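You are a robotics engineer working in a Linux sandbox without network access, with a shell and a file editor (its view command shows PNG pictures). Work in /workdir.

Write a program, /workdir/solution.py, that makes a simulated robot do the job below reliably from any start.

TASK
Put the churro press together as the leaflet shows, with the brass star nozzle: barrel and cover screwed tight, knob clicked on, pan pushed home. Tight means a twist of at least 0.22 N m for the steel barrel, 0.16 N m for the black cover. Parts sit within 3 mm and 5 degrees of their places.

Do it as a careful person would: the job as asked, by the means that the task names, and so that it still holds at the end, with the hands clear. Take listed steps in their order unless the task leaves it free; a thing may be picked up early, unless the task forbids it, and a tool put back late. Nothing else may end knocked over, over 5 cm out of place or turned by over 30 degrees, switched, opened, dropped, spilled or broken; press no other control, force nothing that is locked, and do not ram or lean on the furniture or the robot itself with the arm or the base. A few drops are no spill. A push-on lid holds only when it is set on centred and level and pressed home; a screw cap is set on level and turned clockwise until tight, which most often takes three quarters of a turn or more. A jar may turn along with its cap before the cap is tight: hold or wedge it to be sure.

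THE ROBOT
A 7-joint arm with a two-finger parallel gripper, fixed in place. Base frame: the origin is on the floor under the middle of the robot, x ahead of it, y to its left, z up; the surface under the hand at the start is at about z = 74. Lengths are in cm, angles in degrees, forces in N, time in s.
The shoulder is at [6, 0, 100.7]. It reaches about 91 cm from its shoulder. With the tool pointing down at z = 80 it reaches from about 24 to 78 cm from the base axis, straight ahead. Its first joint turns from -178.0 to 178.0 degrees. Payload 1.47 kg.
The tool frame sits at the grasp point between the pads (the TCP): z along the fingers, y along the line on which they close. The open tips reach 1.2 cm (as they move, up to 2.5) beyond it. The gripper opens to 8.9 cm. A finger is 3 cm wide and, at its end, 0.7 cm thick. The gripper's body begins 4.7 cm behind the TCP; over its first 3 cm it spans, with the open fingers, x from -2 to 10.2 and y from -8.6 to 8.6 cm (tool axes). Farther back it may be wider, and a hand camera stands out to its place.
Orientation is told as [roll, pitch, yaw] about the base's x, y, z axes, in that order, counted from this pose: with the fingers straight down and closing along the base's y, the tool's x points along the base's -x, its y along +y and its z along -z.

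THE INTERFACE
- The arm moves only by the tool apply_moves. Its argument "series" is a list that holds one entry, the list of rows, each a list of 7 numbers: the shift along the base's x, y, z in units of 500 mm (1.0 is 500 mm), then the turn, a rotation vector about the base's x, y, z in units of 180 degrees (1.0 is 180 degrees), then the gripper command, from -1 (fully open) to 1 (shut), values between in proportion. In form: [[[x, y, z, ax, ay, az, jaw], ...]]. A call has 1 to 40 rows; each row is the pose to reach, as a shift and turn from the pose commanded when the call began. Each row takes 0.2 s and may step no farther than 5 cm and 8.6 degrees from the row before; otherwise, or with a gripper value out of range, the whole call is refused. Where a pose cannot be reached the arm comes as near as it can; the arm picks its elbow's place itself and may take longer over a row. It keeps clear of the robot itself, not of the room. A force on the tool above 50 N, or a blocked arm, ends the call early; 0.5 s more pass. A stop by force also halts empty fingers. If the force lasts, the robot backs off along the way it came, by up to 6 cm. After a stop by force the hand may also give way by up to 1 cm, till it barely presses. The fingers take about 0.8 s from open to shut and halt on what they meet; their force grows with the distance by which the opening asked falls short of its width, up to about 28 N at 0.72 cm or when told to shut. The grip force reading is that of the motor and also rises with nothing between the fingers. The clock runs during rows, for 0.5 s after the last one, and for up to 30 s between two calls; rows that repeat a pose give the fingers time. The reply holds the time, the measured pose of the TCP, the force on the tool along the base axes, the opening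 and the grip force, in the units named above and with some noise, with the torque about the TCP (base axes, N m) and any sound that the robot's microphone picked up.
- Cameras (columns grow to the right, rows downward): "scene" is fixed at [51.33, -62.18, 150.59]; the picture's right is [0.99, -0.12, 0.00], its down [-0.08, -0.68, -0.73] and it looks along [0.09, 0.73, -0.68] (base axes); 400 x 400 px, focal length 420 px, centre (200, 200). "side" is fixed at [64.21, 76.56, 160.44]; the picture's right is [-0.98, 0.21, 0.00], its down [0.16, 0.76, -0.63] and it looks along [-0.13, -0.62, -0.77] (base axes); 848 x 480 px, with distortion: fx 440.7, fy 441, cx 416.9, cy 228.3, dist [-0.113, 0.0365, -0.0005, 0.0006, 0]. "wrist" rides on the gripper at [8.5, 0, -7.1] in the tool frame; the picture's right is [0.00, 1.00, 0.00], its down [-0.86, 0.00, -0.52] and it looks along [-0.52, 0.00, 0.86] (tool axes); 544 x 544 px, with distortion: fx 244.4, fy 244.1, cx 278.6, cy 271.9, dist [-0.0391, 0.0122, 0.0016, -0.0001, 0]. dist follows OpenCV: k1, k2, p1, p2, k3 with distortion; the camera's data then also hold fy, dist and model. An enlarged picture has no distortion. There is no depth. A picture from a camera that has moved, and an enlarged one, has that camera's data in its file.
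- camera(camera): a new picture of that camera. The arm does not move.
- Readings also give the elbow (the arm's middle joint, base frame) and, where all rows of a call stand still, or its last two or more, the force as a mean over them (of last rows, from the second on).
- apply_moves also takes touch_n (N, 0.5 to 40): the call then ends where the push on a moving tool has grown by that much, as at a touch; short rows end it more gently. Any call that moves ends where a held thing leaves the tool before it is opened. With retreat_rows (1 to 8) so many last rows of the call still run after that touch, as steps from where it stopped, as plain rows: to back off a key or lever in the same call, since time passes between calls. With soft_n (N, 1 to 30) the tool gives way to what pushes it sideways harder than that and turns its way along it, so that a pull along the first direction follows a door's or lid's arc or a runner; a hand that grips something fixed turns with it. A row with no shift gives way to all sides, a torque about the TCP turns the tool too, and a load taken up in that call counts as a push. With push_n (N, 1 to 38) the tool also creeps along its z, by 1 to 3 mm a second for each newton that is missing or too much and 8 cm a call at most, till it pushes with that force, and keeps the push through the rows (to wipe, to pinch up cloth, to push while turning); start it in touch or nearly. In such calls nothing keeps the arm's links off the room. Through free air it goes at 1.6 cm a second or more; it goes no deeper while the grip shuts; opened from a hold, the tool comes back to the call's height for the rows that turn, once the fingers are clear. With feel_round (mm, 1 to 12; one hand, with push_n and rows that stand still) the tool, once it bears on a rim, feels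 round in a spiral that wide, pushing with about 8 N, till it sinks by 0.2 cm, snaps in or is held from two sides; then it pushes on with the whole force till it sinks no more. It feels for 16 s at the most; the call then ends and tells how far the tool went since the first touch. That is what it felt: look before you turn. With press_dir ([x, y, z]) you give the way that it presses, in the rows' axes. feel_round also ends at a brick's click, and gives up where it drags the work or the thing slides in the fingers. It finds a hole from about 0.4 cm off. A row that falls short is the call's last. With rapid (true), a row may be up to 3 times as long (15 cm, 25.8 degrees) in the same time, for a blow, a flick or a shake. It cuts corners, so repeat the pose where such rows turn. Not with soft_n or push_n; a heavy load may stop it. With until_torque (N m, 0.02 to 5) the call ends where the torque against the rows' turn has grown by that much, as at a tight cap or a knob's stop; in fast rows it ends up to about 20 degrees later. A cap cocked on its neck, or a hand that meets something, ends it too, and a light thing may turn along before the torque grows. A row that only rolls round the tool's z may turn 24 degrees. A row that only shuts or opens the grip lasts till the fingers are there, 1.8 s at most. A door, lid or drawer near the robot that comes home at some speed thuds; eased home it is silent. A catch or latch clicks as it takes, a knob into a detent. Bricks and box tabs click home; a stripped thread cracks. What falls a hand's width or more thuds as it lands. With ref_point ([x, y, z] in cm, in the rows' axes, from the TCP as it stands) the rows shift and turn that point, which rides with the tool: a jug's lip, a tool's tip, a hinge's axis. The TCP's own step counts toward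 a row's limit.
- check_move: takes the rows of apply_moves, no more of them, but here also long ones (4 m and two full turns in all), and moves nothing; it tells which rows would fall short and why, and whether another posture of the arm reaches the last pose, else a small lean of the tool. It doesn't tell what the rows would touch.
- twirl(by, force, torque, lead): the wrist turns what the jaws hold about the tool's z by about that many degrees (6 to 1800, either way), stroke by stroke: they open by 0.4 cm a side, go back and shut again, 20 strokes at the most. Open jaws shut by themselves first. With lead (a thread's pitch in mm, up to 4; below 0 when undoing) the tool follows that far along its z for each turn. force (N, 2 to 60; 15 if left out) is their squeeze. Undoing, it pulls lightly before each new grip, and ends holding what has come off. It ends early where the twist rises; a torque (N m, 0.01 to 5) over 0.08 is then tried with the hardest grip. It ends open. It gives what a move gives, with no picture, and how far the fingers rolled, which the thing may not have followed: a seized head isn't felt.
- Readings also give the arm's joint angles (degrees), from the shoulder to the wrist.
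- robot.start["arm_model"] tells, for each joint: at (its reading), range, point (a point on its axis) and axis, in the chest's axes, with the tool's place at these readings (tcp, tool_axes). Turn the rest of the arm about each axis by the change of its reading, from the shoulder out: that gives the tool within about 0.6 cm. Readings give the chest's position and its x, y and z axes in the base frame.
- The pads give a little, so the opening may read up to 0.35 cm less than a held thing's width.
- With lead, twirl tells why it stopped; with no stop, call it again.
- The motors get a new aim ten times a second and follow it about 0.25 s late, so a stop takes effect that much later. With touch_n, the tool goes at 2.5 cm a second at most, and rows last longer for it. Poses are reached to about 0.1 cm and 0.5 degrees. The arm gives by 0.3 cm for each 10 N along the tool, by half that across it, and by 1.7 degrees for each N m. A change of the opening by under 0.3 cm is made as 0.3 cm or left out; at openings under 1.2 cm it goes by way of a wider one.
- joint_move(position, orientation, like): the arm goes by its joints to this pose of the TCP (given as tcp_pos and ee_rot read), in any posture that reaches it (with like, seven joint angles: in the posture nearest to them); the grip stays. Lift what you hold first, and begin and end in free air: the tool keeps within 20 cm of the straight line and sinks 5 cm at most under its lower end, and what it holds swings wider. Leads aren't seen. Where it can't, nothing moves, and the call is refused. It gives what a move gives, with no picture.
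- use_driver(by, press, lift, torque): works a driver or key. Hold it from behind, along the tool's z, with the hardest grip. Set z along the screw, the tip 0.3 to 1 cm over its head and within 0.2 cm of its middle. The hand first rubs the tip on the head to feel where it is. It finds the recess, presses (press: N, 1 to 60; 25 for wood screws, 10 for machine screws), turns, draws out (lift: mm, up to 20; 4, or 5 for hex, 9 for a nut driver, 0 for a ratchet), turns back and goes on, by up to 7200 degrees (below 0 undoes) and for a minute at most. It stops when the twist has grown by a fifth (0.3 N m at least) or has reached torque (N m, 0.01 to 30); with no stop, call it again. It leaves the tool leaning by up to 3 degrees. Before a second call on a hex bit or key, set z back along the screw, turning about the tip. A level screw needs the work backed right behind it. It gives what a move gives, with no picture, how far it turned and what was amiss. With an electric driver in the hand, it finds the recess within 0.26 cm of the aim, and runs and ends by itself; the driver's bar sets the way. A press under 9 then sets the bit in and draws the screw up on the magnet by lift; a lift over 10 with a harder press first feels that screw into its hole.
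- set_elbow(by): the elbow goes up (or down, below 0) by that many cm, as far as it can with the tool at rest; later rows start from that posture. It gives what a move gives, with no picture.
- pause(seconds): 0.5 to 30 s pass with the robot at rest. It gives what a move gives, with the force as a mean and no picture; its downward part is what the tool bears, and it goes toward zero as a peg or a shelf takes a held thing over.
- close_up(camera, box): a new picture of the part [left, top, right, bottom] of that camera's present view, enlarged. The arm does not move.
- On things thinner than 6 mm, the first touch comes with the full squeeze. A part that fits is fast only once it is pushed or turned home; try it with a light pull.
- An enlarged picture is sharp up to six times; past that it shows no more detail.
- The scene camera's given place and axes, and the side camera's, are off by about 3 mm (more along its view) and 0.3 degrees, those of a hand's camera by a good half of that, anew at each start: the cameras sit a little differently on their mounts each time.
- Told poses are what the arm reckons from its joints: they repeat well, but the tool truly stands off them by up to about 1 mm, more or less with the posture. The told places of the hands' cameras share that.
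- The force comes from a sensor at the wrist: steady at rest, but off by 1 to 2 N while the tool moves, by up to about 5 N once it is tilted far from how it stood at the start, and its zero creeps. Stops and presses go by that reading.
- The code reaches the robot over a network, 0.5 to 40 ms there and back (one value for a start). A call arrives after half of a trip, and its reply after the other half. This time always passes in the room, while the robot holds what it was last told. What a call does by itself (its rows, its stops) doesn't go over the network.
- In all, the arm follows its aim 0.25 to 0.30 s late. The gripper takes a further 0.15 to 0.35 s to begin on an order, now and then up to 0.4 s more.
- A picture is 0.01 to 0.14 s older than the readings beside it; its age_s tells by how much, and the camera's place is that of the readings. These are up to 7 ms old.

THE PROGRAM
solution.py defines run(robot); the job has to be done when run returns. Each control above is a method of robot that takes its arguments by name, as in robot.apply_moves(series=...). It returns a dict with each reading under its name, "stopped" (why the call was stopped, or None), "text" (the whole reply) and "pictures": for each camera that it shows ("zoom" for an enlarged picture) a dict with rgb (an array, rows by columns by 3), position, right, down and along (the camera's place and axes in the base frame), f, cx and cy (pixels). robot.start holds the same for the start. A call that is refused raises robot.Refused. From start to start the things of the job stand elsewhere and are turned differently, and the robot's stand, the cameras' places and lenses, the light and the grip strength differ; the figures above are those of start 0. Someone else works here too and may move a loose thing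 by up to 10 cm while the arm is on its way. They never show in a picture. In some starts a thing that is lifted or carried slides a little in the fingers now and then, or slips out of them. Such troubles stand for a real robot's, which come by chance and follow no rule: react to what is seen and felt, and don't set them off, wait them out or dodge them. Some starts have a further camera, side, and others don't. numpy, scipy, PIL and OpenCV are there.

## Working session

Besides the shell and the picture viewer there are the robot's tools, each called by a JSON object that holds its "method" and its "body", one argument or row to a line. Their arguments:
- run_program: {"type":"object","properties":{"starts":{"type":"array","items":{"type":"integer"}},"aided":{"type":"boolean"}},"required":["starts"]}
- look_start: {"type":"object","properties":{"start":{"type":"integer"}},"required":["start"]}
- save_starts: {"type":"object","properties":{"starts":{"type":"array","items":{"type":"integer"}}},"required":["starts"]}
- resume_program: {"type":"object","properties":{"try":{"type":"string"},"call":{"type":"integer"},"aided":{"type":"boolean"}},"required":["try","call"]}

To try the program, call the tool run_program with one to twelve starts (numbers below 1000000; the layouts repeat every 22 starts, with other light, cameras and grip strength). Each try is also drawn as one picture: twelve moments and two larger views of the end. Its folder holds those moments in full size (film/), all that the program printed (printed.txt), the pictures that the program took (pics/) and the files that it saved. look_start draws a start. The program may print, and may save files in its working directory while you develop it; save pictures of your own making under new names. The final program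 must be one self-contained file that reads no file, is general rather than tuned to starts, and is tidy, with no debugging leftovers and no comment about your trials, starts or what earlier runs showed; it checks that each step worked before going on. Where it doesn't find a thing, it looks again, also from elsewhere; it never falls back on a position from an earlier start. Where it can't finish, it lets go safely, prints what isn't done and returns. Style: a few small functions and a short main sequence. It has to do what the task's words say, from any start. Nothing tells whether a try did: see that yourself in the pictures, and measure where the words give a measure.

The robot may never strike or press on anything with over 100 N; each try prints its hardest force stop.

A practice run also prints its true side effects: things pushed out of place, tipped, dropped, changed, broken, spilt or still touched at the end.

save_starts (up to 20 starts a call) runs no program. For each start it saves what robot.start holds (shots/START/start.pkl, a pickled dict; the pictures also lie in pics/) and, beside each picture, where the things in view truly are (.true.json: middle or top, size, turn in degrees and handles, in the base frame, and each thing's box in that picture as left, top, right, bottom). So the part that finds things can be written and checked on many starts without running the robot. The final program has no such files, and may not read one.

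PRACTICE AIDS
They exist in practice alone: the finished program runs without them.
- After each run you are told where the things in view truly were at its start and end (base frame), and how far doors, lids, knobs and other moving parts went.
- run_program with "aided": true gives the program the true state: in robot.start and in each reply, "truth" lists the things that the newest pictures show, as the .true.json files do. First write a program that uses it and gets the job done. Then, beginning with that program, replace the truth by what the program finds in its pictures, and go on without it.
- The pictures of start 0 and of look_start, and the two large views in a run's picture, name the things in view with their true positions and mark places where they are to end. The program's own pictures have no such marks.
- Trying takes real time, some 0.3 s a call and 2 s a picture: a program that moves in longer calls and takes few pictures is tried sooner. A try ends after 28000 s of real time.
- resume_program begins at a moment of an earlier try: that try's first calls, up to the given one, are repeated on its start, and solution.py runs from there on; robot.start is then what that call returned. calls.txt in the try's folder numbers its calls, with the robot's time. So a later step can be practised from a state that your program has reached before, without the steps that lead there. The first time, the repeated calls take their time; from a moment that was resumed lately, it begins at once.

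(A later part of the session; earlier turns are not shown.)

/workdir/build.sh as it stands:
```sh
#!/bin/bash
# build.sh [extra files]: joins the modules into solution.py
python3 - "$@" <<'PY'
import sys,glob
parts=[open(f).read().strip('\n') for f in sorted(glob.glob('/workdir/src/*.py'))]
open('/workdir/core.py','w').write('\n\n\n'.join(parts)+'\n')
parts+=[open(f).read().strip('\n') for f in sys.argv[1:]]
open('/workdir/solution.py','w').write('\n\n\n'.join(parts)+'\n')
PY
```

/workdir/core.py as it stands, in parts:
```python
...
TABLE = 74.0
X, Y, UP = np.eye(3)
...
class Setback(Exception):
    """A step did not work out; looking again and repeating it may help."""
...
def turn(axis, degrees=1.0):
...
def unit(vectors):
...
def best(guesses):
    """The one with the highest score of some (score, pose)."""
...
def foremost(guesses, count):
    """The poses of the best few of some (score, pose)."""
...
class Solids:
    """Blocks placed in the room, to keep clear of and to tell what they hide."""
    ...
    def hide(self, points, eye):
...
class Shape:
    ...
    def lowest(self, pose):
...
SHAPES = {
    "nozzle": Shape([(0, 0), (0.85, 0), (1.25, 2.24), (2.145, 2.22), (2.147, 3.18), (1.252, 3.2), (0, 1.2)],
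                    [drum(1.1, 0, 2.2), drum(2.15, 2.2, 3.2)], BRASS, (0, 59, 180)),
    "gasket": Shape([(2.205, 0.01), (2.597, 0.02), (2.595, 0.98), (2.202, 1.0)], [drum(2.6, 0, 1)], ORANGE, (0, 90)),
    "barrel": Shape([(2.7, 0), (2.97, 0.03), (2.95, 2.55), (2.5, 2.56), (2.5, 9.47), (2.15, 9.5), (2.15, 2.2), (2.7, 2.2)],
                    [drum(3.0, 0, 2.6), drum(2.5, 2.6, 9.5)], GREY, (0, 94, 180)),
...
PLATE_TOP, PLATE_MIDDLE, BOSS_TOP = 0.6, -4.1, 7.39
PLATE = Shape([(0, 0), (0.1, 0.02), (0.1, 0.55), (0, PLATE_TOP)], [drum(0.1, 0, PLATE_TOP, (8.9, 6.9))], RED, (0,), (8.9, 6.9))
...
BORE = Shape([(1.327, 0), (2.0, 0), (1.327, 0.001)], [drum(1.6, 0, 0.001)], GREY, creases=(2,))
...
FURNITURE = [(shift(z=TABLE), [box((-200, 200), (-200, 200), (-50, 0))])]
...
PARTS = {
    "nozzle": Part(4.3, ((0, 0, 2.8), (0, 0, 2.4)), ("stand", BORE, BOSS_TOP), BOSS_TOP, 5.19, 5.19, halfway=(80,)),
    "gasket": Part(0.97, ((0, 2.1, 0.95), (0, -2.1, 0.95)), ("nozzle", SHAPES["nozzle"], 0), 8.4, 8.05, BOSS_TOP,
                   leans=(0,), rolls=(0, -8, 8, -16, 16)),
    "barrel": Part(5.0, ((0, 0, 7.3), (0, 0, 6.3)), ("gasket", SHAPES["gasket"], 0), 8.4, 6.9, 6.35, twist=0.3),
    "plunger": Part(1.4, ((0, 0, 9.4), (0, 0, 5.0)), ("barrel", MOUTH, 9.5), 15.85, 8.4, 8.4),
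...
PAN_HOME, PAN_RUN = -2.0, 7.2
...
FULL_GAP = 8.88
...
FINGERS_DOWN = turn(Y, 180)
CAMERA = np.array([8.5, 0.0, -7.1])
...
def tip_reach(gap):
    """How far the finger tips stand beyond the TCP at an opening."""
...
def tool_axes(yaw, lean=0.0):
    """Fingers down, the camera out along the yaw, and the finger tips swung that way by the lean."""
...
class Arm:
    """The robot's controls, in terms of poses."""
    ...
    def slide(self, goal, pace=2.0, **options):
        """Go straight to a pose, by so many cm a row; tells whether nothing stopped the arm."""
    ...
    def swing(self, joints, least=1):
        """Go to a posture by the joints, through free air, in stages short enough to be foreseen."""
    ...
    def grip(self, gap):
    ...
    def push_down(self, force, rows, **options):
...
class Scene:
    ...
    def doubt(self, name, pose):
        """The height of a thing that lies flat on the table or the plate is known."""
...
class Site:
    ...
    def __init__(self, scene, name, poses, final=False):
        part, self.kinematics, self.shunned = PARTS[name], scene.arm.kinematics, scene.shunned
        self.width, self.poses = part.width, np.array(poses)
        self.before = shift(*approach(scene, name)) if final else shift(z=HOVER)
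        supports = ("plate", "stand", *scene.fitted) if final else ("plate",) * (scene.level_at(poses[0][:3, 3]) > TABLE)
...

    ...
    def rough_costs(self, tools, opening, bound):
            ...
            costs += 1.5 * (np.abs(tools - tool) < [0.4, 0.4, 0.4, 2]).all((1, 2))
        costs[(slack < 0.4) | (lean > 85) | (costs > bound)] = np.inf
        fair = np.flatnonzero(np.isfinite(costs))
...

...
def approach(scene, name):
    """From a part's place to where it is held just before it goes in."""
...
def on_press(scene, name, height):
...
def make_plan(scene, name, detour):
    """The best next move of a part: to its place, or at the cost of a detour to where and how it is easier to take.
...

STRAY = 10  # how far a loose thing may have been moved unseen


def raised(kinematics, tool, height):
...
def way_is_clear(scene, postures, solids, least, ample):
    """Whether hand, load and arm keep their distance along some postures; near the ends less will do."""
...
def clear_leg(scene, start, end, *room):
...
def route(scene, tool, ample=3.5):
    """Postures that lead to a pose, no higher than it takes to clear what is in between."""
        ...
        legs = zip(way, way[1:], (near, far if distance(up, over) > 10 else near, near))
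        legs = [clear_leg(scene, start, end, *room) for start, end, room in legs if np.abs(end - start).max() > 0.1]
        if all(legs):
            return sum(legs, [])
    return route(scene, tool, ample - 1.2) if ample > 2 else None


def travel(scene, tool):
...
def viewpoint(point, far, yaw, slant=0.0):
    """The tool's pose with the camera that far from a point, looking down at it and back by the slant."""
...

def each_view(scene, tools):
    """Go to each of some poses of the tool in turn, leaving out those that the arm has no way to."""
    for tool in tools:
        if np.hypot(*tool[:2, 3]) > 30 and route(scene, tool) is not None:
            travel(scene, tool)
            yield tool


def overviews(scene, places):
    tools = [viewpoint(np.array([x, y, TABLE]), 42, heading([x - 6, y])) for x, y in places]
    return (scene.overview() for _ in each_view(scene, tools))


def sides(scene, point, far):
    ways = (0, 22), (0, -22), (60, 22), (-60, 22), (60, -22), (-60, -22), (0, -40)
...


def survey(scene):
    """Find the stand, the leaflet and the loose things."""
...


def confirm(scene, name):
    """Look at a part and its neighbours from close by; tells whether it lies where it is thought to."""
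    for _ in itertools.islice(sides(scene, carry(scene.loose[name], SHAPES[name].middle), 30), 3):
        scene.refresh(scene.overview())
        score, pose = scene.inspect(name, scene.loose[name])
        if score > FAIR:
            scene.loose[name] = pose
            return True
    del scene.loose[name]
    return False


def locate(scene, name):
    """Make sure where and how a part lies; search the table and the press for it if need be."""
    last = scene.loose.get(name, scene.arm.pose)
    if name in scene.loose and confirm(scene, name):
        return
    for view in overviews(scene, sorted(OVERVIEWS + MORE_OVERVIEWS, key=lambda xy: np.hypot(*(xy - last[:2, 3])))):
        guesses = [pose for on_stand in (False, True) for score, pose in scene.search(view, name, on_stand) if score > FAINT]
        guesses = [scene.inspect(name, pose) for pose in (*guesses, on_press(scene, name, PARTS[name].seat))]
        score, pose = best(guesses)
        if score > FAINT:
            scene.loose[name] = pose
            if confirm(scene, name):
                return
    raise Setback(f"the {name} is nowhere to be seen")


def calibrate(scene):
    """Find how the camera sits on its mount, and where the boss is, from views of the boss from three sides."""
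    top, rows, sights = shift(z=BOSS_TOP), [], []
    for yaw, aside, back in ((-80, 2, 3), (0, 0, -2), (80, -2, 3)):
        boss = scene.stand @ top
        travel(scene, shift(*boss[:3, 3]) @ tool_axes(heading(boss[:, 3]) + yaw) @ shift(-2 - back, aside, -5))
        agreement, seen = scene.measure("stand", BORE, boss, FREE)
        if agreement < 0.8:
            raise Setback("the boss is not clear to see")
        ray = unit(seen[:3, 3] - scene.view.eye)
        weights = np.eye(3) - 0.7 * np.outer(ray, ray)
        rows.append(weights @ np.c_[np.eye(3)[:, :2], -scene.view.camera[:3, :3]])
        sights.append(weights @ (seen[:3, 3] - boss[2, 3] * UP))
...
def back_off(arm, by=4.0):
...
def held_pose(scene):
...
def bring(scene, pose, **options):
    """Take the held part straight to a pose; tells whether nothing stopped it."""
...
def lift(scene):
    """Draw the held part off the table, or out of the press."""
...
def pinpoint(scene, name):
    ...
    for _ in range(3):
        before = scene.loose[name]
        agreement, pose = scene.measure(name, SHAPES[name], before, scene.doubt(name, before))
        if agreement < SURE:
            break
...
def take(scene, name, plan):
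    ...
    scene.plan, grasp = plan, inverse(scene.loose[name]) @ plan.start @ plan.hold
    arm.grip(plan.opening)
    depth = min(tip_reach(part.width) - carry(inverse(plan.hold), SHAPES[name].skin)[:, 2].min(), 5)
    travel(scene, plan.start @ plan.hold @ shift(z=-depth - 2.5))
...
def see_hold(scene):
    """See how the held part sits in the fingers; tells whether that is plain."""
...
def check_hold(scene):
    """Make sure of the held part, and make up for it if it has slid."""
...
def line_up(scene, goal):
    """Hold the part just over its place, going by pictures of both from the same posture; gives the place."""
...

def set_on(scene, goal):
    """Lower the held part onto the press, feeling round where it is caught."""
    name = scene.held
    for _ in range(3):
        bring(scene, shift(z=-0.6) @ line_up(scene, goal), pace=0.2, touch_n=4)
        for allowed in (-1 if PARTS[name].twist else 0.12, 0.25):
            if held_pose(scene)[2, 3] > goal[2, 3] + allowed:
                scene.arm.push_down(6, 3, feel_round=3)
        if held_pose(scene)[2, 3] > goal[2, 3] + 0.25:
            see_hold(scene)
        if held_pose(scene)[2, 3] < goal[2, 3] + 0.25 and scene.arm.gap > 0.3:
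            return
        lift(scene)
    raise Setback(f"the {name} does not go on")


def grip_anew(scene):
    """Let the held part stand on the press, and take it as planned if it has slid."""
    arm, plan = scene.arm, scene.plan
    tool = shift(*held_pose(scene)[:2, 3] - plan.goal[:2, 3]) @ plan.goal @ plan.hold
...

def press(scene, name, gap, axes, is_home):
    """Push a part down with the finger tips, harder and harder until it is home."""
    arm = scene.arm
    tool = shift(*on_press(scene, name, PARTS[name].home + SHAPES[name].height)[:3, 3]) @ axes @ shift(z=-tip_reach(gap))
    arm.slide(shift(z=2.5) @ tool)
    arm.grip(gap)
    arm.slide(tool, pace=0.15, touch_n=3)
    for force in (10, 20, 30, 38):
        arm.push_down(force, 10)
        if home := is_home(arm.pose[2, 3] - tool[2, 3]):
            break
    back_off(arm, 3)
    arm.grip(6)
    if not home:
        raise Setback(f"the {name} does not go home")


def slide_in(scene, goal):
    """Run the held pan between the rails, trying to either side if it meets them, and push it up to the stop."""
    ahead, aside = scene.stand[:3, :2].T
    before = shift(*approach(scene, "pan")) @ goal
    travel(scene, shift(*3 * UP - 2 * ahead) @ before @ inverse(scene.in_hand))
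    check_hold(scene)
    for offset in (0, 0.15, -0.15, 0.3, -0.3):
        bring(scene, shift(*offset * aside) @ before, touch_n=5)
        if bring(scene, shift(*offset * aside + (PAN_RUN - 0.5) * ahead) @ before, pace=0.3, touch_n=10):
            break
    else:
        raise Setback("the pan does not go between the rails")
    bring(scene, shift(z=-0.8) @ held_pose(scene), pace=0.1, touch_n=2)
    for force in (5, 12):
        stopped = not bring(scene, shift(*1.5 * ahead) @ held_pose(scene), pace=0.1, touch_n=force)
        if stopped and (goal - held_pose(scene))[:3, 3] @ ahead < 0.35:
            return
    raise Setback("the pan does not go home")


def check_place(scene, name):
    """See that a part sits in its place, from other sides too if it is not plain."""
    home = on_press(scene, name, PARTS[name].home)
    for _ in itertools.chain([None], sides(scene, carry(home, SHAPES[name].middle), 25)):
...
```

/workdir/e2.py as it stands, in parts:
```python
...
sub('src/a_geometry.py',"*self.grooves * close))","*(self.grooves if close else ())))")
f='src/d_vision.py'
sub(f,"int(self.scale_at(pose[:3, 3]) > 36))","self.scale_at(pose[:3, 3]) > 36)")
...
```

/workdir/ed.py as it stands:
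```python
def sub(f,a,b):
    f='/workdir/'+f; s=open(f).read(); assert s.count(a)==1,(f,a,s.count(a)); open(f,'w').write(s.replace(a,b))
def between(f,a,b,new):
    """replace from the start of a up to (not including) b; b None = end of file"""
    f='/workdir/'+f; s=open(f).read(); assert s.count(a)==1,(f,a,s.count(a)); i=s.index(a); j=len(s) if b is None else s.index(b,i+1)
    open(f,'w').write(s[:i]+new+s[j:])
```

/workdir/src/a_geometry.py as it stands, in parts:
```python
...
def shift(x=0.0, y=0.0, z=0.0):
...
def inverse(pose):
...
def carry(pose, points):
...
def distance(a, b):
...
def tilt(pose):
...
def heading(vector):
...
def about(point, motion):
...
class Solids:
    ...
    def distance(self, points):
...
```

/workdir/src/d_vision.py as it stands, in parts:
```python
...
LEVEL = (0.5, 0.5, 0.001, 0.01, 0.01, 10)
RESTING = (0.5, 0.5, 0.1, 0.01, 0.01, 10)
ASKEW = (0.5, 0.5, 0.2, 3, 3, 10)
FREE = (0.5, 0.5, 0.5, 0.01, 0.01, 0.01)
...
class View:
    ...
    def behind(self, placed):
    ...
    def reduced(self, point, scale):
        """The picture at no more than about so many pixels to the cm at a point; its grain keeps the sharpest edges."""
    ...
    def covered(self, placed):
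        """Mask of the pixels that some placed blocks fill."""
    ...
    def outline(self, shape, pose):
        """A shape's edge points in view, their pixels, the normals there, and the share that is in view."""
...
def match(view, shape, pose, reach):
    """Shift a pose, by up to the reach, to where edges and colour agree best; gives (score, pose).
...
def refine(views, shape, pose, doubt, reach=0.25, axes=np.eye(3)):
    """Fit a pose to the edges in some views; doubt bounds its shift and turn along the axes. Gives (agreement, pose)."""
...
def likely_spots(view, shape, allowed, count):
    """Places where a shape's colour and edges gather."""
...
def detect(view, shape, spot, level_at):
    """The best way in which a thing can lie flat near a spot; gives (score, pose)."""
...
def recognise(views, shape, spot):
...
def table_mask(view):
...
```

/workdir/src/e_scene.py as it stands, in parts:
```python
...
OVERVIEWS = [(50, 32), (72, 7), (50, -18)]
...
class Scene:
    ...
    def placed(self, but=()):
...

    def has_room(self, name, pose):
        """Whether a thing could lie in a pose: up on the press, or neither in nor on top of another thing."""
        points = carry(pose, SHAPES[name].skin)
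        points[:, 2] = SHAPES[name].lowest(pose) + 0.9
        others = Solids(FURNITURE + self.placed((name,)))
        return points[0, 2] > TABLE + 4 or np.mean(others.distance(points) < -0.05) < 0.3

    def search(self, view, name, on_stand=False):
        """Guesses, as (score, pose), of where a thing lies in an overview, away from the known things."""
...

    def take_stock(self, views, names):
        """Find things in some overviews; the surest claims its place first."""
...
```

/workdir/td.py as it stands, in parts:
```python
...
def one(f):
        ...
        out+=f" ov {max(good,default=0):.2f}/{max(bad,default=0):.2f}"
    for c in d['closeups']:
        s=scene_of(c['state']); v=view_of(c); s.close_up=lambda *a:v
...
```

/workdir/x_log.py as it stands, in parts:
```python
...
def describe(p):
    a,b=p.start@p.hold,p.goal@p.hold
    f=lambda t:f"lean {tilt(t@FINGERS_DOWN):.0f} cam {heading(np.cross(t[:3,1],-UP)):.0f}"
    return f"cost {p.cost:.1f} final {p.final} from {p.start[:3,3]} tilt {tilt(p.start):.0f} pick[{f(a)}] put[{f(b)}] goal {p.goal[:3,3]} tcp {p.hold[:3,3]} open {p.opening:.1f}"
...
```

View /workdir/v/a.png

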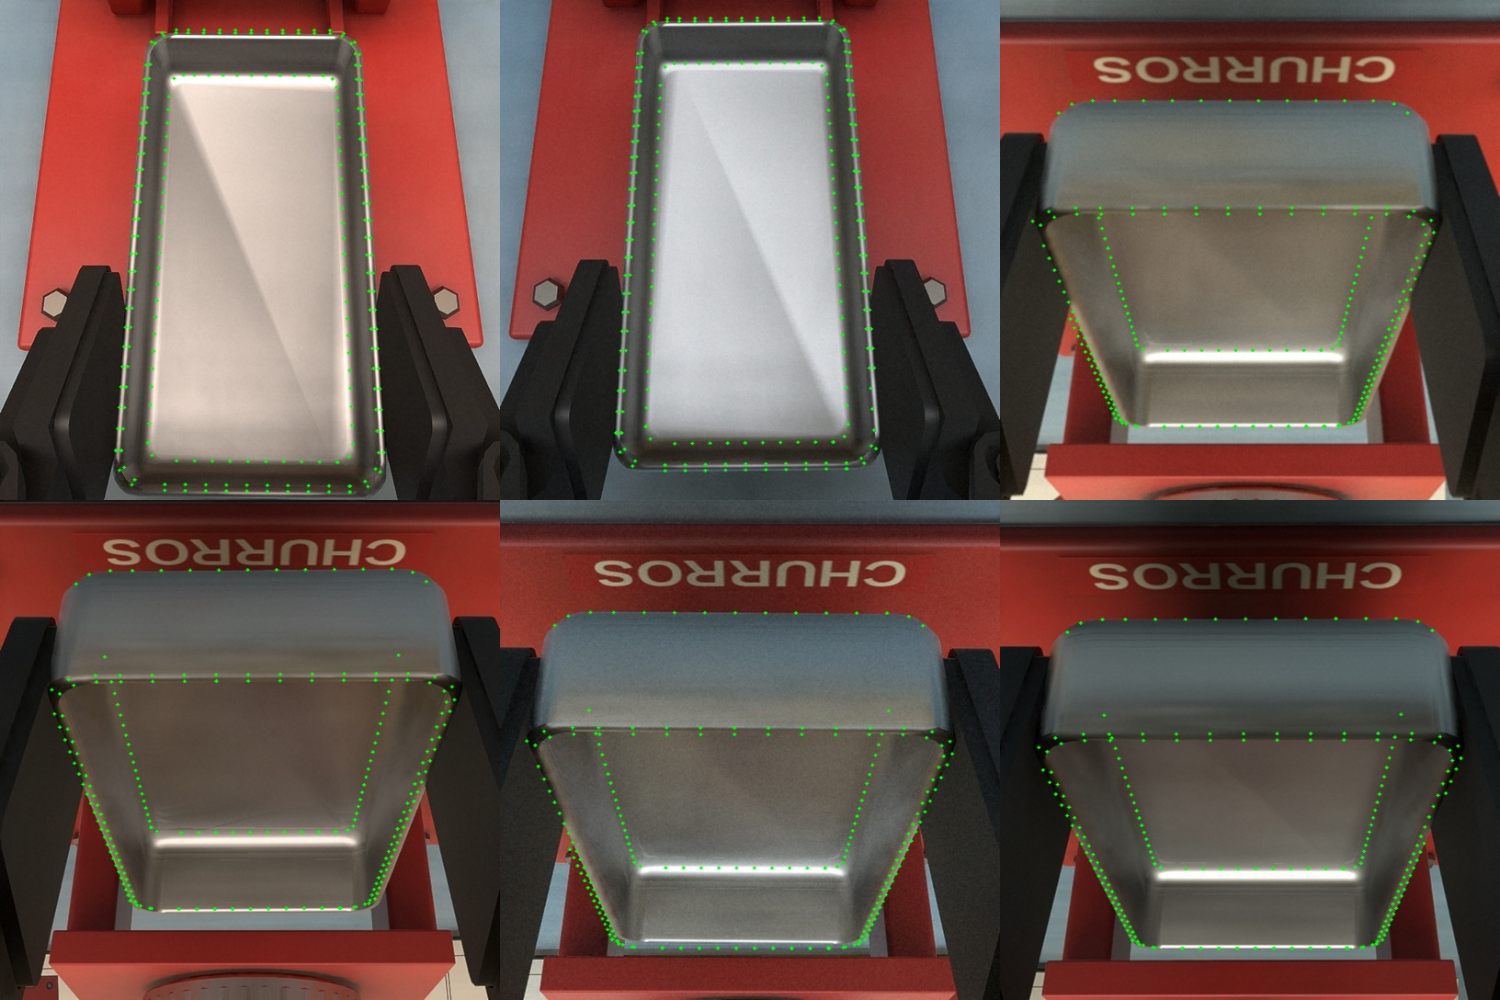

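```bash
cd /workdir && python3 - <<'EOF'
from ed import *
between('src/e_scene.py','    def inspect(self, name, pose):','    def has_room','''    def inspect(self, name, pose):
        """Tell from a close-up how a thing lies flat near a pose; gives (score, pose)."""
        shape, middle = SHAPES[name], carry(pose, SHAPES[name].middle)
        view = self.close_up(name, carry(pose, shape.skin), 2.5)
        coarse = view.reduced(middle, 30 / shape.span ** 0.5)
        agreement, pose = refine([view], shape, detect(coarse, shape, middle, self.level_at)[1], LEVEL, 0.2)
        return agreement * match(coarse, shape, pose, 0.2)[0] * self.has_room(name, pose), pose

''')
EOF
./build.sh; cat > tp.py <<'EOF'
from td import *
for log in sorted(glob.glob('runs/03[24]_*/log.txt')):
    L=open(log).read().split('\n'); r=log[:-8]
    for i,l in enumerate(L):
        if 'slide_in foot' in l:
            j=max(k for k in range(i) if 'measure pan held' in L[k]); n=int(L[j][1:].split(']')[0])
            d=pickle.load(open(f'{r}/m{n:03d}.pkl','rb')); s=scene_of(d['state']); s.in_hand=inverse(s.arm.pose)@d['fit']
            v=view_of(d).behind(s.screens('plate')); pl=s.stand@shift(PLATE_MIDDLE)
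            a,p=refine([v],PLATE,pl,LEVEL,0.4); a,p=refine([v],PLATE,p,LEVEL,0.1); e=inverse(s.stand)@p@shift(-PLATE_MIDDLE)
            tries=[(re.findall(r'\[ *([-\d.]+) +([-\d.]+) +([-\d.]+) *\]',x)[0],'TOUCH' in x) for x in L[j:i] if "'touch_n': 10" in x]
            print(r[5:],f'{a:.2f} n{len(v.outline(PLATE,p)[0])}',carry(e,[-3,0,0])[:2]-[-3,0],f'yaw {heading(e[:,0]):.2f} standyaw {heading(s.stand[:,0]):.2f} held turn',L[j].split('turn')[1],[(round(float(t[1])-s.stand[1,3],2),b) for t,b in tries],l.split('foot')[1])
EOF
python3 tp.py
```

```text
032_start10 0.62 n47 [-0.111 -0.002] yaw -0.11 standyaw -0.15 held turn  [-0.91 -1.65  0.3 ] [(np.float64(0.21), False)]  [-2.06  0.08  0.77]
032_start11 0.52 n51 [-0.075 -0.68 ] yaw 3.02 standyaw 0.05 held turn  [-0.16  0.27 -0.17] [(np.float64(0.05), False)]  [-2.02  0.03  0.74]
032_start3 0.94 n57 [-0.191  0.092] yaw 0.05 standyaw 0.07 held turn  [-0.15 -1.2  -0.34] [(np.float64(0.15), False)]  [-1.98  0.03  0.76]
032_start4 0.34 n51 [0.082 0.274] yaw -1.40 standyaw -0.31 held turn  [-0.16  0.07 -0.29] [(np.float64(-0.04), False)]  [-2.06 -0.    0.69]
032_start5 0.67 n51 [ 0.188 -0.208] yaw 0.07 standyaw -0.09 held turn  [0.13 0.29 0.18] [(np.float64(0.05), False)]  [-2.07 -0.06  0.75]
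032_start7 0.47 n70 [ 0.006 -0.033] yaw 0.06 standyaw -0.07 held turn  [-0.34  0.21 -0.03] [(np.float64(-0.01), False)]  [-1.95 -0.    0.62]
032_start8 0.43 n52 [0.133 0.004] yaw 2.09 standyaw 0.38 held turn  [-0.08 -1.41 -0.01] [(np.float64(-0.09), True), (np.float64(0.19), False)]  [-1.97  0.12  0.76]
032_start9 0.57 n49 [ 0.192 -0.158] yaw -0.20 standyaw -0.07 held turn  [0.12 0.17 0.07] [(np.float64(-0.09), False)]  [-1.83 -0.02  0.71]
034_start12 0.58 n66 [ 0.084 -0.066] yaw -0.09 standyaw 0.11 held turn  [ 0.67  0.65 -0.2 ] [(np.float64(0.04), False)]  [-1.99 -0.06  0.6 ]
034_start13 0.49 n49 [ 0.171 -0.078] yaw -0.42 standyaw -0.27 held turn  [0.25 0.48 0.23] [(np.float64(0.25), True), (np.float64(0.38), True), (np.float64(0.04), False)]  [-2.09 -0.17  0.75]
034_start15 0.61 n50 [ 0.182 -0.007] yaw -0.29 standyaw -0.01 held turn  [ 0.29  0.14 -0.16] [(np.float64(0.13), True), (np.float64(0.15), True), (np.float64(-0.13), False)]  [-1.98 -0.19  0.59]
034_start19 0.72 n50 [ 0.095 -0.225] yaw -0.11 standyaw -0.13 held turn  [0.02 0.02 0.19] [(np.float64(0.22), False)]  [-2.13  0.02  0.8 ]
034_start21 0.65 n69 [-0.316  0.1  ] yaw 0.06 standyaw -0.07 held turn  [-0.52  0.7   0.06] [(np.float64(-0.06), True), (np.float64(0.06), True), (np.float64(-0.12), True), (np.float64(0.25), False)]  [-1.8   0.29  1.14]
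```

```bash
cd /workdir && cat > tp.py <<'EOF'
from td import *
def one(log):
    L=open(log).read().split('\n'); r=log[:-8]; out=[]
    for l in L:
        m=re.match(r'\[(\d+)\]   measure (\w+)  ',l)
        if not m: continue
        d=pickle.load(open(f'{r}/m{int(m[1]):03d}.pkl','rb')); name=m[2]
        if tuple(d['doubt'])!=RESTING or name not in d['state']['fitted']: continue
        s=scene_of(d['state']); v=view_of(d).behind(s.screens(name)); s.close_up=lambda *a:v; home=d['guess']
        a,p=s.measure(name,SHAPES[name],home,RESTING,0.5); b,q=s.measure(name,SHAPES[name],home,ASKEW,0.5)
        out.append((name,f'{r[5:]:12} {a:.2f} {distance(p,home):.2f} | {b:.2f} {distance(q,home):.2f} tilt {tilt(q):.1f}'))
    return out
if __name__=='__main__':
    with Pool(2) as P: R=sum(P.map(one,sorted(glob.glob('runs/03[24]_*/log.txt'))),[])
    for n in PARTS:
        rows=[b for a,b in R if a==n]; print(n)
        if n=='pan': print('\n'.join(rows))
        else:
            A=np.array([[float(x) for x in re.findall(r' (\d+\.\d+)',b)] for b in rows]); print(' n',len(A),'min',A.min(0),'med',np.median(A,0),'max',A.max(0))
EOF
OMP_NUM_THREADS=1 python3 tp.py
```

```text
nozzle
 n 18 min [0.84 0.03 0.84 0.03 0.2 ] med [0.88  0.075 0.87  0.09  0.7  ] max [0.98 0.11 0.98 0.18 2.1 ]
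gasket
 n 17 min [0.92 0.04 0.88 0.04 0.3 ] med [0.97 0.1  0.94 0.09 0.5 ] max [0.99 0.19 0.97 0.18 0.8 ]
barrel
 n 17 min [0.78 0.01 0.79 0.02 0.  ] med [0.82 0.04 0.81 0.05 0.1 ] max [0.87 0.11 0.89 0.12 0.4 ]
plunger
 n 15 min [0.9  0.03 0.92 0.02 0.1 ] med [0.96 0.06 0.96 0.11 0.4 ] max [0.98 0.09 0.98 0.14 0.7 ]
cover
 n 15 min [0.89 0.01 0.88 0.01 0.1 ] med [0.93 0.04 0.94 0.04 0.2 ] max [0.97 0.12 0.97 0.12 1.8 ]
disc
 n 15 min [0.94 0.04 0.94 0.03 0.  ] med [0.97 0.08 0.97 0.07 0.1 ] max [0.98 0.11 0.98 0.11 0.3 ]
knob
 n 14 min [0.88 0.06 0.9  0.06 0.7 ] med [0.93 0.09 0.95 0.09 0.9 ] max [0.95 0.14 0.98 0.15 2.1 ]
pan
032_start10  0.73 0.14 | 0.70 0.22 tilt 0.5
032_start11  0.70 0.22 | 0.75 0.18 tilt 1.0
032_start3   0.72 0.07 | 0.71 0.07 tilt 0.1
032_start4   0.72 0.06 | 0.70 0.05 tilt 0.1
032_start5   0.75 0.08 | 0.73 0.10 tilt 0.0
032_start7   0.74 0.04 | 0.79 0.06 tilt 0.9
032_start8   0.70 0.05 | 0.73 0.12 tilt 0.7
032_start9   0.72 0.04 | 0.72 0.09 tilt 0.2
034_start12  0.80 0.11 | 0.72 0.17 tilt 1.8
034_start13  0.65 0.07 | 0.74 0.05 tilt 0.4
034_start15  0.73 0.15 | 0.73 0.16 tilt 0.1
034_start19  0.72 0.03 | 0.73 0.04 tilt 0.3
034_start21  0.59 0.29 | 0.80 0.37 tilt 6.5
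```

```bash
cd /workdir && python3 - <<'EOF'
from ed import *
sub('src/d_vision.py','RESTING = (0.5, 0.5, 0.1, 0.01, 0.01, 10)\n','')
between('src/e_scene.py','    def search(self, view, name','    def take_stock','''    def search(self, view, name, anywhere=False):
        """Guesses, as (score, pose), of where a thing lies in an overview: apart from the known things, or anywhere."""
        shape, others = SHAPES[name], view.hand + self.placed((name,))
        allowed = table_mask(view) & ~view.covered(view.hand if anywhere else others)
        guesses = [detect(view.behind(others), shape, spot, self.level_at) for spot in likely_spots(view, shape, allowed, 4)]
        guesses = [(score * (1 if self.has_room(name, pose) else 0.5 * anywhere), pose) for score, pose in guesses]
        return sorted((guess for guess in guesses if guess[0]), key=lambda guess: -guess[0])[:2]

''')
between('src/e_scene.py','    def has_room','    def search','''    def has_room(self, name, pose):
        """Whether a thing could lie flat in a pose, being neither in nor on top of another thing."""
        points = carry(pose, SHAPES[name].skin)
        points[:, 2] = SHAPES[name].lowest(pose) + 0.9
        return np.mean(Solids(FURNITURE + self.placed((name,))).distance(points) < -0.05) < 0.3

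''')
between('src/g_moves.py','def each_view','def overviews','''def each_view(scene, tools):
    """Go to each of some poses of the tool in turn, leaving out those that the arm has no room for or no way to."""
    for tool in tools:
        postures = route(scene, tool) if np.hypot(*tool[:2, 3]) > 30 else None
        if postures is not None and way_is_clear(scene, postures[-1:] * 2, Solids(FURNITURE + scene.placed()), 2, 0):
            for joints in postures:
                scene.arm.swing(joints)
            yield tool


''')
sub('src/g_moves.py','''        legs = [clear_leg(scene, start, end, *room) for start, end, room in legs if np.abs(end - start).max() > 0.1]
        if all(legs):
            return sum(legs, [])''','''        legs = [clear_leg(scene, start, end, *room) for start, end, room in legs if np.abs(end - start).max() > 0.1]
        if all(legs):
            return sum(legs, []) or [goal]''')
between('src/g_moves.py','def sides','def survey','''def sides(scene, name, point, far):
    """Go to poses from which the camera sees a thing from different sides, the least hidden first."""
    tools = [viewpoint(point, far, heading(point) + aside, slant) for aside, slant in SIDES]
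    others, around = Solids(scene.placed((name,))), point + 0.6 * SHAPES[name].radius * np.array([X, -X, Y, -Y, UP])
    return each_view(scene, sorted(tools, key=lambda tool: others.hide(around, carry(tool, CAMERA)).sum()))


''')
sub('src/g_moves.py','''STRAY = 10  # how far a loose thing may have been moved unseen
''','''STRAY = 10  # how far a loose thing may have been moved unseen
SIDES = [(0, 22), (0, -22), (60, 22), (-60, 22), (60, -22), (-60, -22), (0, -40), (140, 50), (-140, 50), (90, 45), (-90, 45)]
''')
between('src/g_moves.py','def confirm',None,'''def confirm(scene, name):
    """Look at a part and its neighbours from close by; tells whether it lies flat about where it is thought to."""
    for _ in itertools.islice(sides(scene, name, carry(scene.loose[name], SHAPES[name].middle), 30), 2):
        scene.refresh(scene.overview())
        score, pose = scene.inspect(name, scene.loose[name])
        if score > FAIR:
            scene.loose[name] = pose
            return True
    return False


def study(scene, name, spot):
    """Tell how a part lies near a spot, from close-ups from three sides; gives (score, pose)."""
    views = []
    for _ in itertools.islice(sides(scene, name, spot, 30), 3):
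        if not views:
            scene.arm.grip(FULL_GAP)
            scene.refresh(scene.overview())
        views.append(scene.close_up(name, spot[None], SHAPES[name].span + 3))
    return recognise(views, SHAPES[name], spot) if len(views) > 1 else (0.0, None)


def clues(scene, name):
    """Spots where a part may lie, the likelier first."""
    shape, faint = SHAPES[name], []
    press = carry(scene.stand, [(0, 0, PARTS[name].seat + shape.height / 2), (0, 0, 2), (0, -3.5, 7.5), (0, 3.5, 7.5)])
    last = scene.arm.pose[:3, 3]
    if name in scene.loose:
        yield (last := carry(scene.loose[name], shape.middle))
    if np.hypot(*(last - press[0])[:2]) < 3:
        yield press[0]
    for view in overviews(scene, sorted(OVERVIEWS + MORE_OVERVIEWS, key=lambda place: np.hypot(*(place - last[:2])))):
        for anywhere in (False, True):
            guesses = [(score, carry(pose, shape.middle)) for score, pose in scene.search(view, name, anywhere)]
            yield from (spot for score, spot in guesses if score > FAIR)
            faint += guesses
    yield from press
    yield from foremost(faint, 12)


def locate(scene, name):
    """Make sure where and how a part lies; search the table and the press for it if need be."""
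    if name in scene.loose and name not in scene.handled and confirm(scene, name):
        return
    tried, found = [], []
    for spot in clues(scene, name):
        if all(np.linalg.norm(spot - other) > 1.5 for other in tried):
            tried.append(spot)
            found.append(study(scene, name, spot))
            if best(found)[0] > FAIR:
                break
    score, pose = best(found)
    if score < 0.75 * FAIR:
        scene.loose.pop(name, None)
        raise Setback(f"the {name} is nowhere to be seen")
    flat, off = scene.laid_flat(name, pose)
    scene.loose[name] = flat if off < 0.3 else shift(z=max(0, TABLE - SHAPES[name].lowest(pose))) @ pose


def calibrate(scene):
    """Find how the camera sits on its mount, and where the boss is, from views of the boss from near and far."""
    boss, rows, sights = scene.stand @ shift(z=BOSS_TOP), [0.25 * np.eye(8)[2:]], [np.zeros(6)]
    point, bearing = boss[:3, 3], heading(boss[:, 3])
    near = [shift(*point) @ tool_axes(bearing + yaw) @ shift(x, y, -5) for yaw, x, y in ((-80, -5, 2), (0, 0, 0), (80, -5, -2))]
    for _ in each_view(scene, near + [viewpoint(point, 30, bearing + 50, 22), viewpoint(point, 30, bearing, -22)]):
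        agreement, seen = scene.measure("stand", BORE, boss, FREE)
        if agreement > EXACT:
            axes, ray = scene.view.camera[:3, :3], seen[:3, 3] - scene.view.eye
            weights = np.eye(3) - (1 - 4 / np.linalg.norm(ray)) * np.outer(unit(ray), unit(ray))
            rows.append(weights @ np.c_[np.eye(3)[:, :2], -axes, -np.radians(np.cross(axes.T, ray).T)])
            sights.append(weights @ (seen[:3, 3] - point[2] * UP))
    if len(sights) < 5:
        raise Setback("the boss is not clear to see")
    fit = np.linalg.lstsq(np.vstack(rows), np.hstack(sights), rcond=None)[0]
    scene.stand[:2, 3] = fit[:2]
    scene.mount_error = scene.mount_error @ shift(*fit[2:5]) @ turn(fit[5:])
''')
# --- planning: no steep lean into the press
sub('src/f_plan.py','''        self.width, self.poses = part.width, np.array(poses)
''','''        self.width, self.poses, self.steepest = part.width, np.array(poses), 55 if final else 85
''')
sub('src/f_plan.py','(lean > 85)','(lean > self.steepest)')
# --- hands
sub('src/h_hands.py','''        before = scene.loose[name]
        agreement, pose = scene.measure(name, SHAPES[name], before, scene.doubt(name, before))
''','''        before = scene.loose[name]
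        agreement, pose = scene.measure(name, SHAPES[name], before, LEVEL if scene.laid_flat(name, before)[1] < 0.03 else ASKEW)
''')
sub('src/h_hands.py','''    arm.grip(plan.opening)
    depth = min(''','''    scene.handled.add(name)
    arm.grip(plan.opening)
    depth = min(''')
# --- steps
between('src/i_steps.py','def set_on','def grip_anew','''def set_on(scene, goal):
    """Lower the held part onto the press, feeling round where it is caught."""
    name = scene.held
    for _ in range(4):
        place = line_up(scene, goal)
        bring(scene, shift(z=-0.6) @ place, pace=0.2, touch_n=4)
        for allowed in (-1 if PARTS[name].twist else 0.12, 0.25):
            if held_pose(scene)[2, 3] > goal[2, 3] + allowed:
                scene.arm.push_down(6, 3, feel_round=3)
        if held_pose(scene)[2, 3] > goal[2, 3] + 0.25:
            see_hold(scene)
        x, y, z = (held_pose(scene) - place)[:3, 3]
        if z < 0.25 and np.hypot(x, y) < 0.35 and scene.arm.gap > 0.3:
            return
        lift(scene)
    raise Setback(f"the {name} does not go on")


''')
between('src/i_steps.py','def press','def fit','''def press(scene, name, gap, axes, is_home):
    """Push a part down with the finger tips, harder and harder until it is home; one that stands too high is left."""
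    arm, home = scene.arm, False
    tool = shift(*on_press(scene, name, PARTS[name].home + SHAPES[name].height)[:3, 3]) @ axes @ shift(z=-tip_reach(gap))
    arm.slide(shift(z=2.5) @ tool)
    arm.grip(gap)
    arm.slide(tool, pace=0.15, touch_n=3)
    for force in (10, 20, 30, 38):
        if not home and arm.pose[2, 3] < tool[2, 3] + 0.95:
            arm.push_down(force, 10)
            home = is_home(arm.pose[2, 3] - tool[2, 3])
    back_off(arm, 3)
    arm.grip(6)
    if not home:
        raise Setback(f"the {name} does not go home")


def slide_in(scene, goal):
    """Run the held pan between the rails, trying to either side if it meets them, and push it up to the stop."""
    ahead, aside = scene.stand[:3, :2].T
    before = shift(*approach(scene, "pan")) @ goal
    travel(scene, shift(*3 * UP - 2 * ahead) @ before @ inverse(scene.in_hand))
    check_hold(scene)
    bring(scene, shift(z=0.3) @ before, touch_n=5)
    bring(scene, shift(z=-1) @ before, pace=0.1, touch_n=2)
    before[2, 3] = held_pose(scene)[2, 3] + 0.15
    for offset in sorted(np.linspace(-0.48, 0.48, 9), key=abs):
        for run, force in ((0, 10), (0.3, 10), (0.5, 10), (2, 5)):
            free = bring(scene, shift(*offset * aside + run * ahead) @ before, pace=0.3, touch_n=force)
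        if free and bring(scene, shift(*offset * aside + (PAN_RUN - 0.5) * ahead) @ before, pace=0.3, touch_n=10):
            break
    else:
        raise Setback("the pan does not go between the rails")
    bring(scene, shift(z=-0.8) @ held_pose(scene), pace=0.1, touch_n=2)
    for force in (5, 12):
        stopped = not bring(scene, shift(*1.5 * ahead) @ held_pose(scene), pace=0.1, touch_n=force)
        if stopped and (goal - held_pose(scene))[:3, 3] @ ahead < 0.35 and held_pose(scene)[2, 3] < before[2, 3] + 0.1:
            return
    raise Setback("the pan does not go home")


def check_place(scene, name):
    """See that a part sits in its place, from other sides too if it is not plain."""
    home = on_press(scene, name, PARTS[name].home)
    for _ in itertools.chain([None], itertools.islice(sides(scene, name, carry(home, SHAPES[name].middle), 25), 4)):
        agreement, seen = scene.measure(name, SHAPES[name], home, ASKEW, 0.5)
        if agreement > SURE and distance(seen, home) < 0.27 and tilt(seen) < 3.5:
            return
    scene.loose[name] = scene.fitted.pop(name)
    raise Setback(f"the {name} is not in its place")


''')
EOF
./build.sh; python3 -c "import core"; grep -n "RESTING\|\.doubt(\|sides(" core.py
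```

```text
1243:def sides(scene, name, point, far):
1267:    for _ in itertools.islice(sides(scene, name, carry(scene.loose[name], SHAPES[name].middle), 30), 2):
1279:    for _ in itertools.islice(sides(scene, name, spot, 30), 3):
1594:    for _ in itertools.chain([None], itertools.islice(sides(scene, name, carry(home, SHAPES[name].middle), 25), 4)):
```

```bash
cd /workdir && cat > tk.py <<'EOF'
from td import *
def full_scene(st,start):
    class R: pass
    R.start=pickle.load(open(f'/workdir/shots/{start}/start.pkl','rb'))
    arm=Arm(R); s=Scene(arm); s.__dict__.update({k:(dict(v) if isinstance(v,dict) else v) for k,v in st.items() if k not in('pose','gap','joints','jaw','mount_error')}); return s
def describe(p):
    a,b=p.start@p.hold,p.goal@p.hold
    f=lambda t:f"lean {tilt(t@FINGERS_DOWN):.0f} cam {heading(np.cross(t[:3,1],-UP)):.0f}"
    return f"cost {p.cost:.1f} {'FINAL' if p.final else 'table'} pick[{f(a)}] put[{f(b)}] tilt {tilt(p.goal):.0f} tcp {p.hold[:3,3].round(1)} open {p.opening:.1f}"
def one(f):
    d=pickle.load(open(f,'rb')); name=d['name']; st=int(f.split('/')[3][9:]); s=full_scene(d['closeups'][0]['state'],st); s.shunned=[]
    p=pickle.load(open(f.replace('drop_','fit_'),'rb')); sh=SHAPES[name]
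    if sh.two_faced and tilt(p)>90: p=p@about(sh.middle,turn(X,180))
    flat,off=s.laid_flat(name,p); s.loose[name]=flat if off<0.3 else shift(z=max(0,TABLE-sh.lowest(p)))@p
    t0=time.time()
    try: r=describe(make_plan(s,name,6))
    except Setback as e: r='XXXX '+str(e)
    return f"{st:2} {name:7} at {carry(inverse(s.stand),carry(p,sh.middle)).round(1)} t{tilt(p):.0f} off {off:.2f} {r} {time.time()-t0:.0f}s"
if __name__=='__main__':
    with Pool(2) as P:
        for l in P.imap(one,[f for f in FILES if len(sys.argv)<2 or any(k in f for k in sys.argv[1:])]): print(l,flush=True)
EOF
OMP_NUM_THREADS=1 python3 tk.py
```

```text
 0 barrel  at [-15.4  -1.9   3.1] t98 off 0.62 cost 14.1 table pick[lean 28 cam 162] put[lean 70 cam -11] tilt 0 tcp [-0.7  0.   6.6] open 6.6 11s
 1 barrel  at [-6.7 11.2  2.7] t94 off 0.12 cost 22.1 table pick[lean 60 cam -10] put[lean 40 cam -27] tilt 0 tcp [ 2.  -0.   7.1] open 6.6 3s
11 barrel  at [-26.8  17.    2.8] t93 off 0.09 cost 13.0 table pick[lean 34 cam -22] put[lean 60 cam -50] tilt 0 tcp [-1.2  0.   8. ] open 6.6 17s
12 barrel  at [-16.8  -3.8   3. ] t97 off 0.48 cost 15.9 table pick[lean 57 cam -11] put[lean 40 cam -109] tilt 0 tcp [ 1.3 -0.   6.3] open 6.6 10s
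 2 barrel  at [-21.8   2.1   2.6] t92 off 0.41 cost 12.3 table pick[lean 32 cam 113] put[lean 60 cam 39] tilt 0 tcp [-0.7  0.   7.7] open 6.6 4s
 6 barrel  at [-13.8  13.6   2.7] t93 off 0.17 cost 12.8 table pick[lean 34 cam 154] put[lean 60 cam -27] tilt 0 tcp [-0.7  0.   7.7] open 6.6 5s
 7 barrel  at [-20.5  18.4   2.7] t94 off 0.12 cost 12.0 table pick[lean 34 cam -64] put[lean 60 cam 39] tilt 0 tcp [-0.7  0.   7.7] open 6.6 4s
 8 barrel  at [-37.3   8.2   2.8] t95 off 0.07 cost 11.7 table pick[lean 34 cam -20] put[lean 60 cam 42] tilt 0 tcp [-0.7  0.   7.7] open 6.6 3s
 9 barrel  at [-9.6  2.6  5.2] t0 off 0.20 cost 0.8 FINAL pick[lean 0 cam 15] put[lean 0 cam 15] tilt 0 tcp [ 0.  -0.   8.1] open 6.6 0s
 2 cover   at [-12.6  -6.6   1.6] t19 off 1.09 cost 1.8 FINAL pick[lean 19 cam -78] put[lean 0 cam -0] tilt 0 tcp [ 0.  -0.   2.3] open 7.4 1s
 6 cover   at [-6.5 -8.7  1.2] t172 off 0.76 cost 27.8 table pick[lean 58 cam -15] put[lean 30 cam 30] tilt 90 tcp [ 0.5 -0.  -0.9] open 7.4 5s
 8 cover   at [-7.  -5.5  1.4] t0 off 0.03 cost 1.5 FINAL pick[lean 0 cam 0] put[lean 0 cam 15] tilt 0 tcp [ 0.  -0.   2.3] open 7.4 1s
 9 cover   at [-16.   -8.5   1. ] t179 off 0.15 cost 27.9 table pick[lean 60 cam 15] put[lean 30 cam -43] tilt 90 tcp [ 0.5 -0.  -0.9] open 7.4 4s
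12 disc    at [-2.3 14.9  0.6] t0 off 0.12 cost 1.8 FINAL pick[lean 0 cam 0] put[lean 0 cam 0] tilt 0 tcp [ 0.5 -0.   2.4] open 7.0 0s
 2 disc    at [-10.6   6.2   1.2] t0 off 0.15 cost 1.3 FINAL pick[lean 0 cam 17] put[lean 0 cam -0] tilt 0 tcp [ 0.  -0.   2.4] open 7.0 0s
 6 disc    at [-11.2   3.9   1.3] t0 off 0.07 cost 1.4 FINAL pick[lean 0 cam 44] put[lean 0 cam -0] tilt 0 tcp [ 0.  -0.   2.4] open 7.0 0s
 7 disc    at [-13.    1.9   1.2] t0 off 0.08 cost 1.3 FINAL pick[lean 0 cam 6] put[lean 0 cam -0] tilt 0 tcp [ 0.  -0.   2.4] open 7.0 0s
 9 disc    at [-13.1  11.2   0.6] t1 off 0.08 cost 2.2 FINAL pick[lean 0 cam 105] put[lean 0 cam 15] tilt 0 tcp [ 0.  -0.   2.4] open 7.0 0s
 1 gasket  at [-22.   -6.1   2.5] t90 off 0.13 cost 26.5 FINAL pick[lean 76 cam 116] put[lean 0 cam 30] tilt 0 tcp [0.  2.1 2.5] open 2.6 0s
 2 gasket  at [-12.9  -1.8   0.9] t0 off 0.24 cost 1.2 FINAL pick[lean 0 cam -0] put[lean 0 cam -0] tilt 0 tcp [0.  2.1 2.8] open 2.6 0s
 7 gasket  at [-5.7  6.1  1. ] t0 off 0.13 cost 1.3 FINAL pick[lean 0 cam 0] put[lean 0 cam -0] tilt 0 tcp [0.  2.1 2.8] open 2.6 0s
 8 gasket  at [-18.2  10.9   1.4] t26 off 2.09 cost 2.7 FINAL pick[lean 17 cam 33] put[lean 0 cam 15] tilt 0 tcp [0.  2.1 2.8] open 2.6 0s
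 9 gasket  at [-21.4   9.    0.4] t0 off 0.13 cost 1.2 FINAL pick[lean 0 cam 30] put[lean 0 cam 30] tilt 0 tcp [0.  2.1 2.8] open 2.6 0s
 1 knob    at [-20.   -1.5   1. ] t89 off 0.09 cost 8.3 FINAL pick[lean 50 cam -105] put[lean 40 cam -105] tilt 0 tcp [ 1.9 -0.   1.6] open 3.8 1s
12 knob    at [-19.8   8.    1.1] t88 off 0.08 cost 27.4 table pick[lean 15 cam 65] put[lean 0 cam -97] tilt 90 tcp [-2.3  0.   0.9] open 3.8 2s
 2 knob    at [-4.2 -2.2  1.7] t89 off 0.05 XXXX no way to take the knob 3s
 6 knob    at [-9.   4.   3.1] t1 off 1.41 cost 3.3 FINAL pick[lean 1 cam -45] put[lean 0 cam -0] tilt 0 tcp [ 0.5 -0.   2.9] open 3.8 1s
 7 knob    at [-6.8 -1.9  1.9] t156 off 0.80 cost 27.8 table pick[lean 41 cam -62] put[lean 25 cam 11] tilt 95 tcp [ 1.1 -0.  -0.9] open 3.8 4s
 8 knob    at [-8.1  1.6  1.8] t91 off 0.09 cost 9.8 FINAL pick[lean 40 cam -49] put[lean 50 cam -105] tilt 0 tcp [ 2.  -0.   1.3] open 3.0 1s
 1 nozzle  at [-10.1   5.8   2.1] t3 off 0.23 cost 2.1 FINAL pick[lean 0 cam 75] put[lean 0 cam 15] tilt 0 tcp [ 0.  -0.   4.7] open 5.9 1s
12 nozzle  at [-6.6  0.   1.9] t177 off 0.44 cost 39.5 table pick[lean 3 cam -11] put[lean 0 cam -31] tilt 180 tcp [ 0.5 -0.   0.3] open 5.9 5s
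 2 nozzle  at [-11.9  12.2   2.1] t149 off 1.84 cost 31.5 table pick[lean 18 cam 93] put[lean 60 cam -39] tilt 80 tcp [-0.6  0.   0.1] open 5.9 6s
 6 nozzle  at [-11.1   7.    3.4] t2 off 1.94 cost 2.1 FINAL pick[lean 2 cam 90] put[lean 0 cam -0] tilt 0 tcp [ 0.  -0.   4.7] open 5.9 0s
 8 nozzle  at [-12.5  -0.7   2.1] t59 off 0.09 cost 5.8 FINAL pick[lean 39 cam -87] put[lean 20 cam 15] tilt 0 tcp [-1.2  0.   4.6] open 5.9 1s
 9 nozzle  at [-14.   15.6   2.2] t154 off 1.73 cost 31.8 table pick[lean 45 cam 57] put[lean 40 cam -58] tilt 80 tcp [ 1.3 -0.   0.5] open 5.9 5s
 0 pan     at [-30.6  -0.9   1. ] t2 off 0.33 cost 3.3 FINAL pick[lean 9 cam 167] put[lean 10 cam 0] tilt 0 tcp [-3.5  0.   2.6] open 7.0 4s
 1 pan     at [-20.4  12.    0.6] t1 off 0.36 cost 2.7 FINAL pick[lean 1 cam 150] put[lean 0 cam 0] tilt 0 tcp [-4.2  0.   2.4] open 7.0 3s
11 pan     at [-13.   17.7   2.1] t150 off 2.71 cost 47.6 table pick[lean 41 cam 102] put[lean 80 cam -165] tilt 70 tcp [-3.3  0.  -1.6] open 6.2 5s
12 pan     at [-10.2  11.2   1.1] t4 off 0.48 cost 3.6 FINAL pick[lean 4 cam 149] put[lean 0 cam 0] tilt 0 tcp [-3.7  0.   2.6] open 7.0 1s
 2 pan     at [-11.7  18.2   2.5] t136 off 3.80 XXXX no way to take the pan 5s
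 5 pan     at [-26.5  -3.4   0.9] t1 off 0.18 cost 3.5 FINAL pick[lean 0 cam 10] put[lean 0 cam -0] tilt 0 tcp [-3.7  0.   2.4] open 7.0 3s
 6 pan     at [-17.4  22.8   0.8] t1 off 0.15 cost 1.7 FINAL pick[lean 0 cam 41] put[lean 0 cam -0] tilt 0 tcp [-4.2  0.   2.4] open 7.0 0s
 9 pan     at [-2.2  9.5  1.2] t5 off 0.69 cost 4.9 FINAL pick[lean 5 cam 27] put[lean 0 cam 180] tilt 0 tcp [ 4.2 -0.   2.6] open 7.0 2s
 0 plunger at [-11.9 -38.4   1.3] t97 off 0.15 cost 7.8 FINAL pick[lean 59 cam 57] put[lean 40 cam -90] tilt 0 tcp [ 1.4 -0.   5.1] open 3.0 2s
 1 plunger at [-28.8 -12.    1.4] t97 off 0.21 cost 12.2 FINAL pick[lean 50 cam 20] put[lean 50 cam -105] tilt 0 tcp [ 2.  -0.   5.4] open 3.0 4s
11 plunger at [-13.2 -29.    1.4] t98 off 0.09 cost 8.0 FINAL pick[lean 59 cam 37] put[lean 40 cam -90] tilt 0 tcp [ 1.4 -0.   5.1] open 3.0 1s
12 plunger at [-8.1 46.7  1.2] t98 off 0.23 cost 8.1 FINAL pick[lean 49 cam 95] put[lean 50 cam 105] tilt 0 tcp [ 1.4 -0.   4.9] open 3.0 1s
 2 plunger at [  7.6 -20.5   1.5] t97 off 0.22 cost 22.7 table pick[lean 2 cam -32] put[lean 2 cam 117] tilt 98 tcp [-1.6  0.   4.7] open 3.0 1s
 5 plunger at [ 15.1 -27.2   1.3] t97 off 0.24 cost 23.6 table pick[lean 22 cam -25] put[lean 22 cam 117] tilt 98 tcp [-1.4  0.   4.2] open 3.0 2s
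 6 plunger at [ -0.1 -28.    1.4] t97 off 0.16 cost 11.0 FINAL pick[lean 60 cam 86] put[lean 40 cam -105] tilt 0 tcp [ 1.9 -0.   5.8] open 3.0 1s
 7 plunger at [  0.6 -36.2   1.2] t99 off 0.22 XXXX no way to take the plunger 2s
 8 plunger at [-8.5 -7.8  1.9] t97 off 0.74 cost 9.9 FINAL pick[lean 58 cam -67] put[lean 40 cam -105] tilt 0 tcp [ 1.4 -0.   5.9] open 3.0 2s
 9 plunger at [  2.3 -48.3   1.4] t98 off 0.03 cost 10.7 FINAL pick[lean 60 cam 73] put[lean 40 cam -90] tilt 0 tcp [ 1.9 -0.   5.8] open 3.0 1s
```

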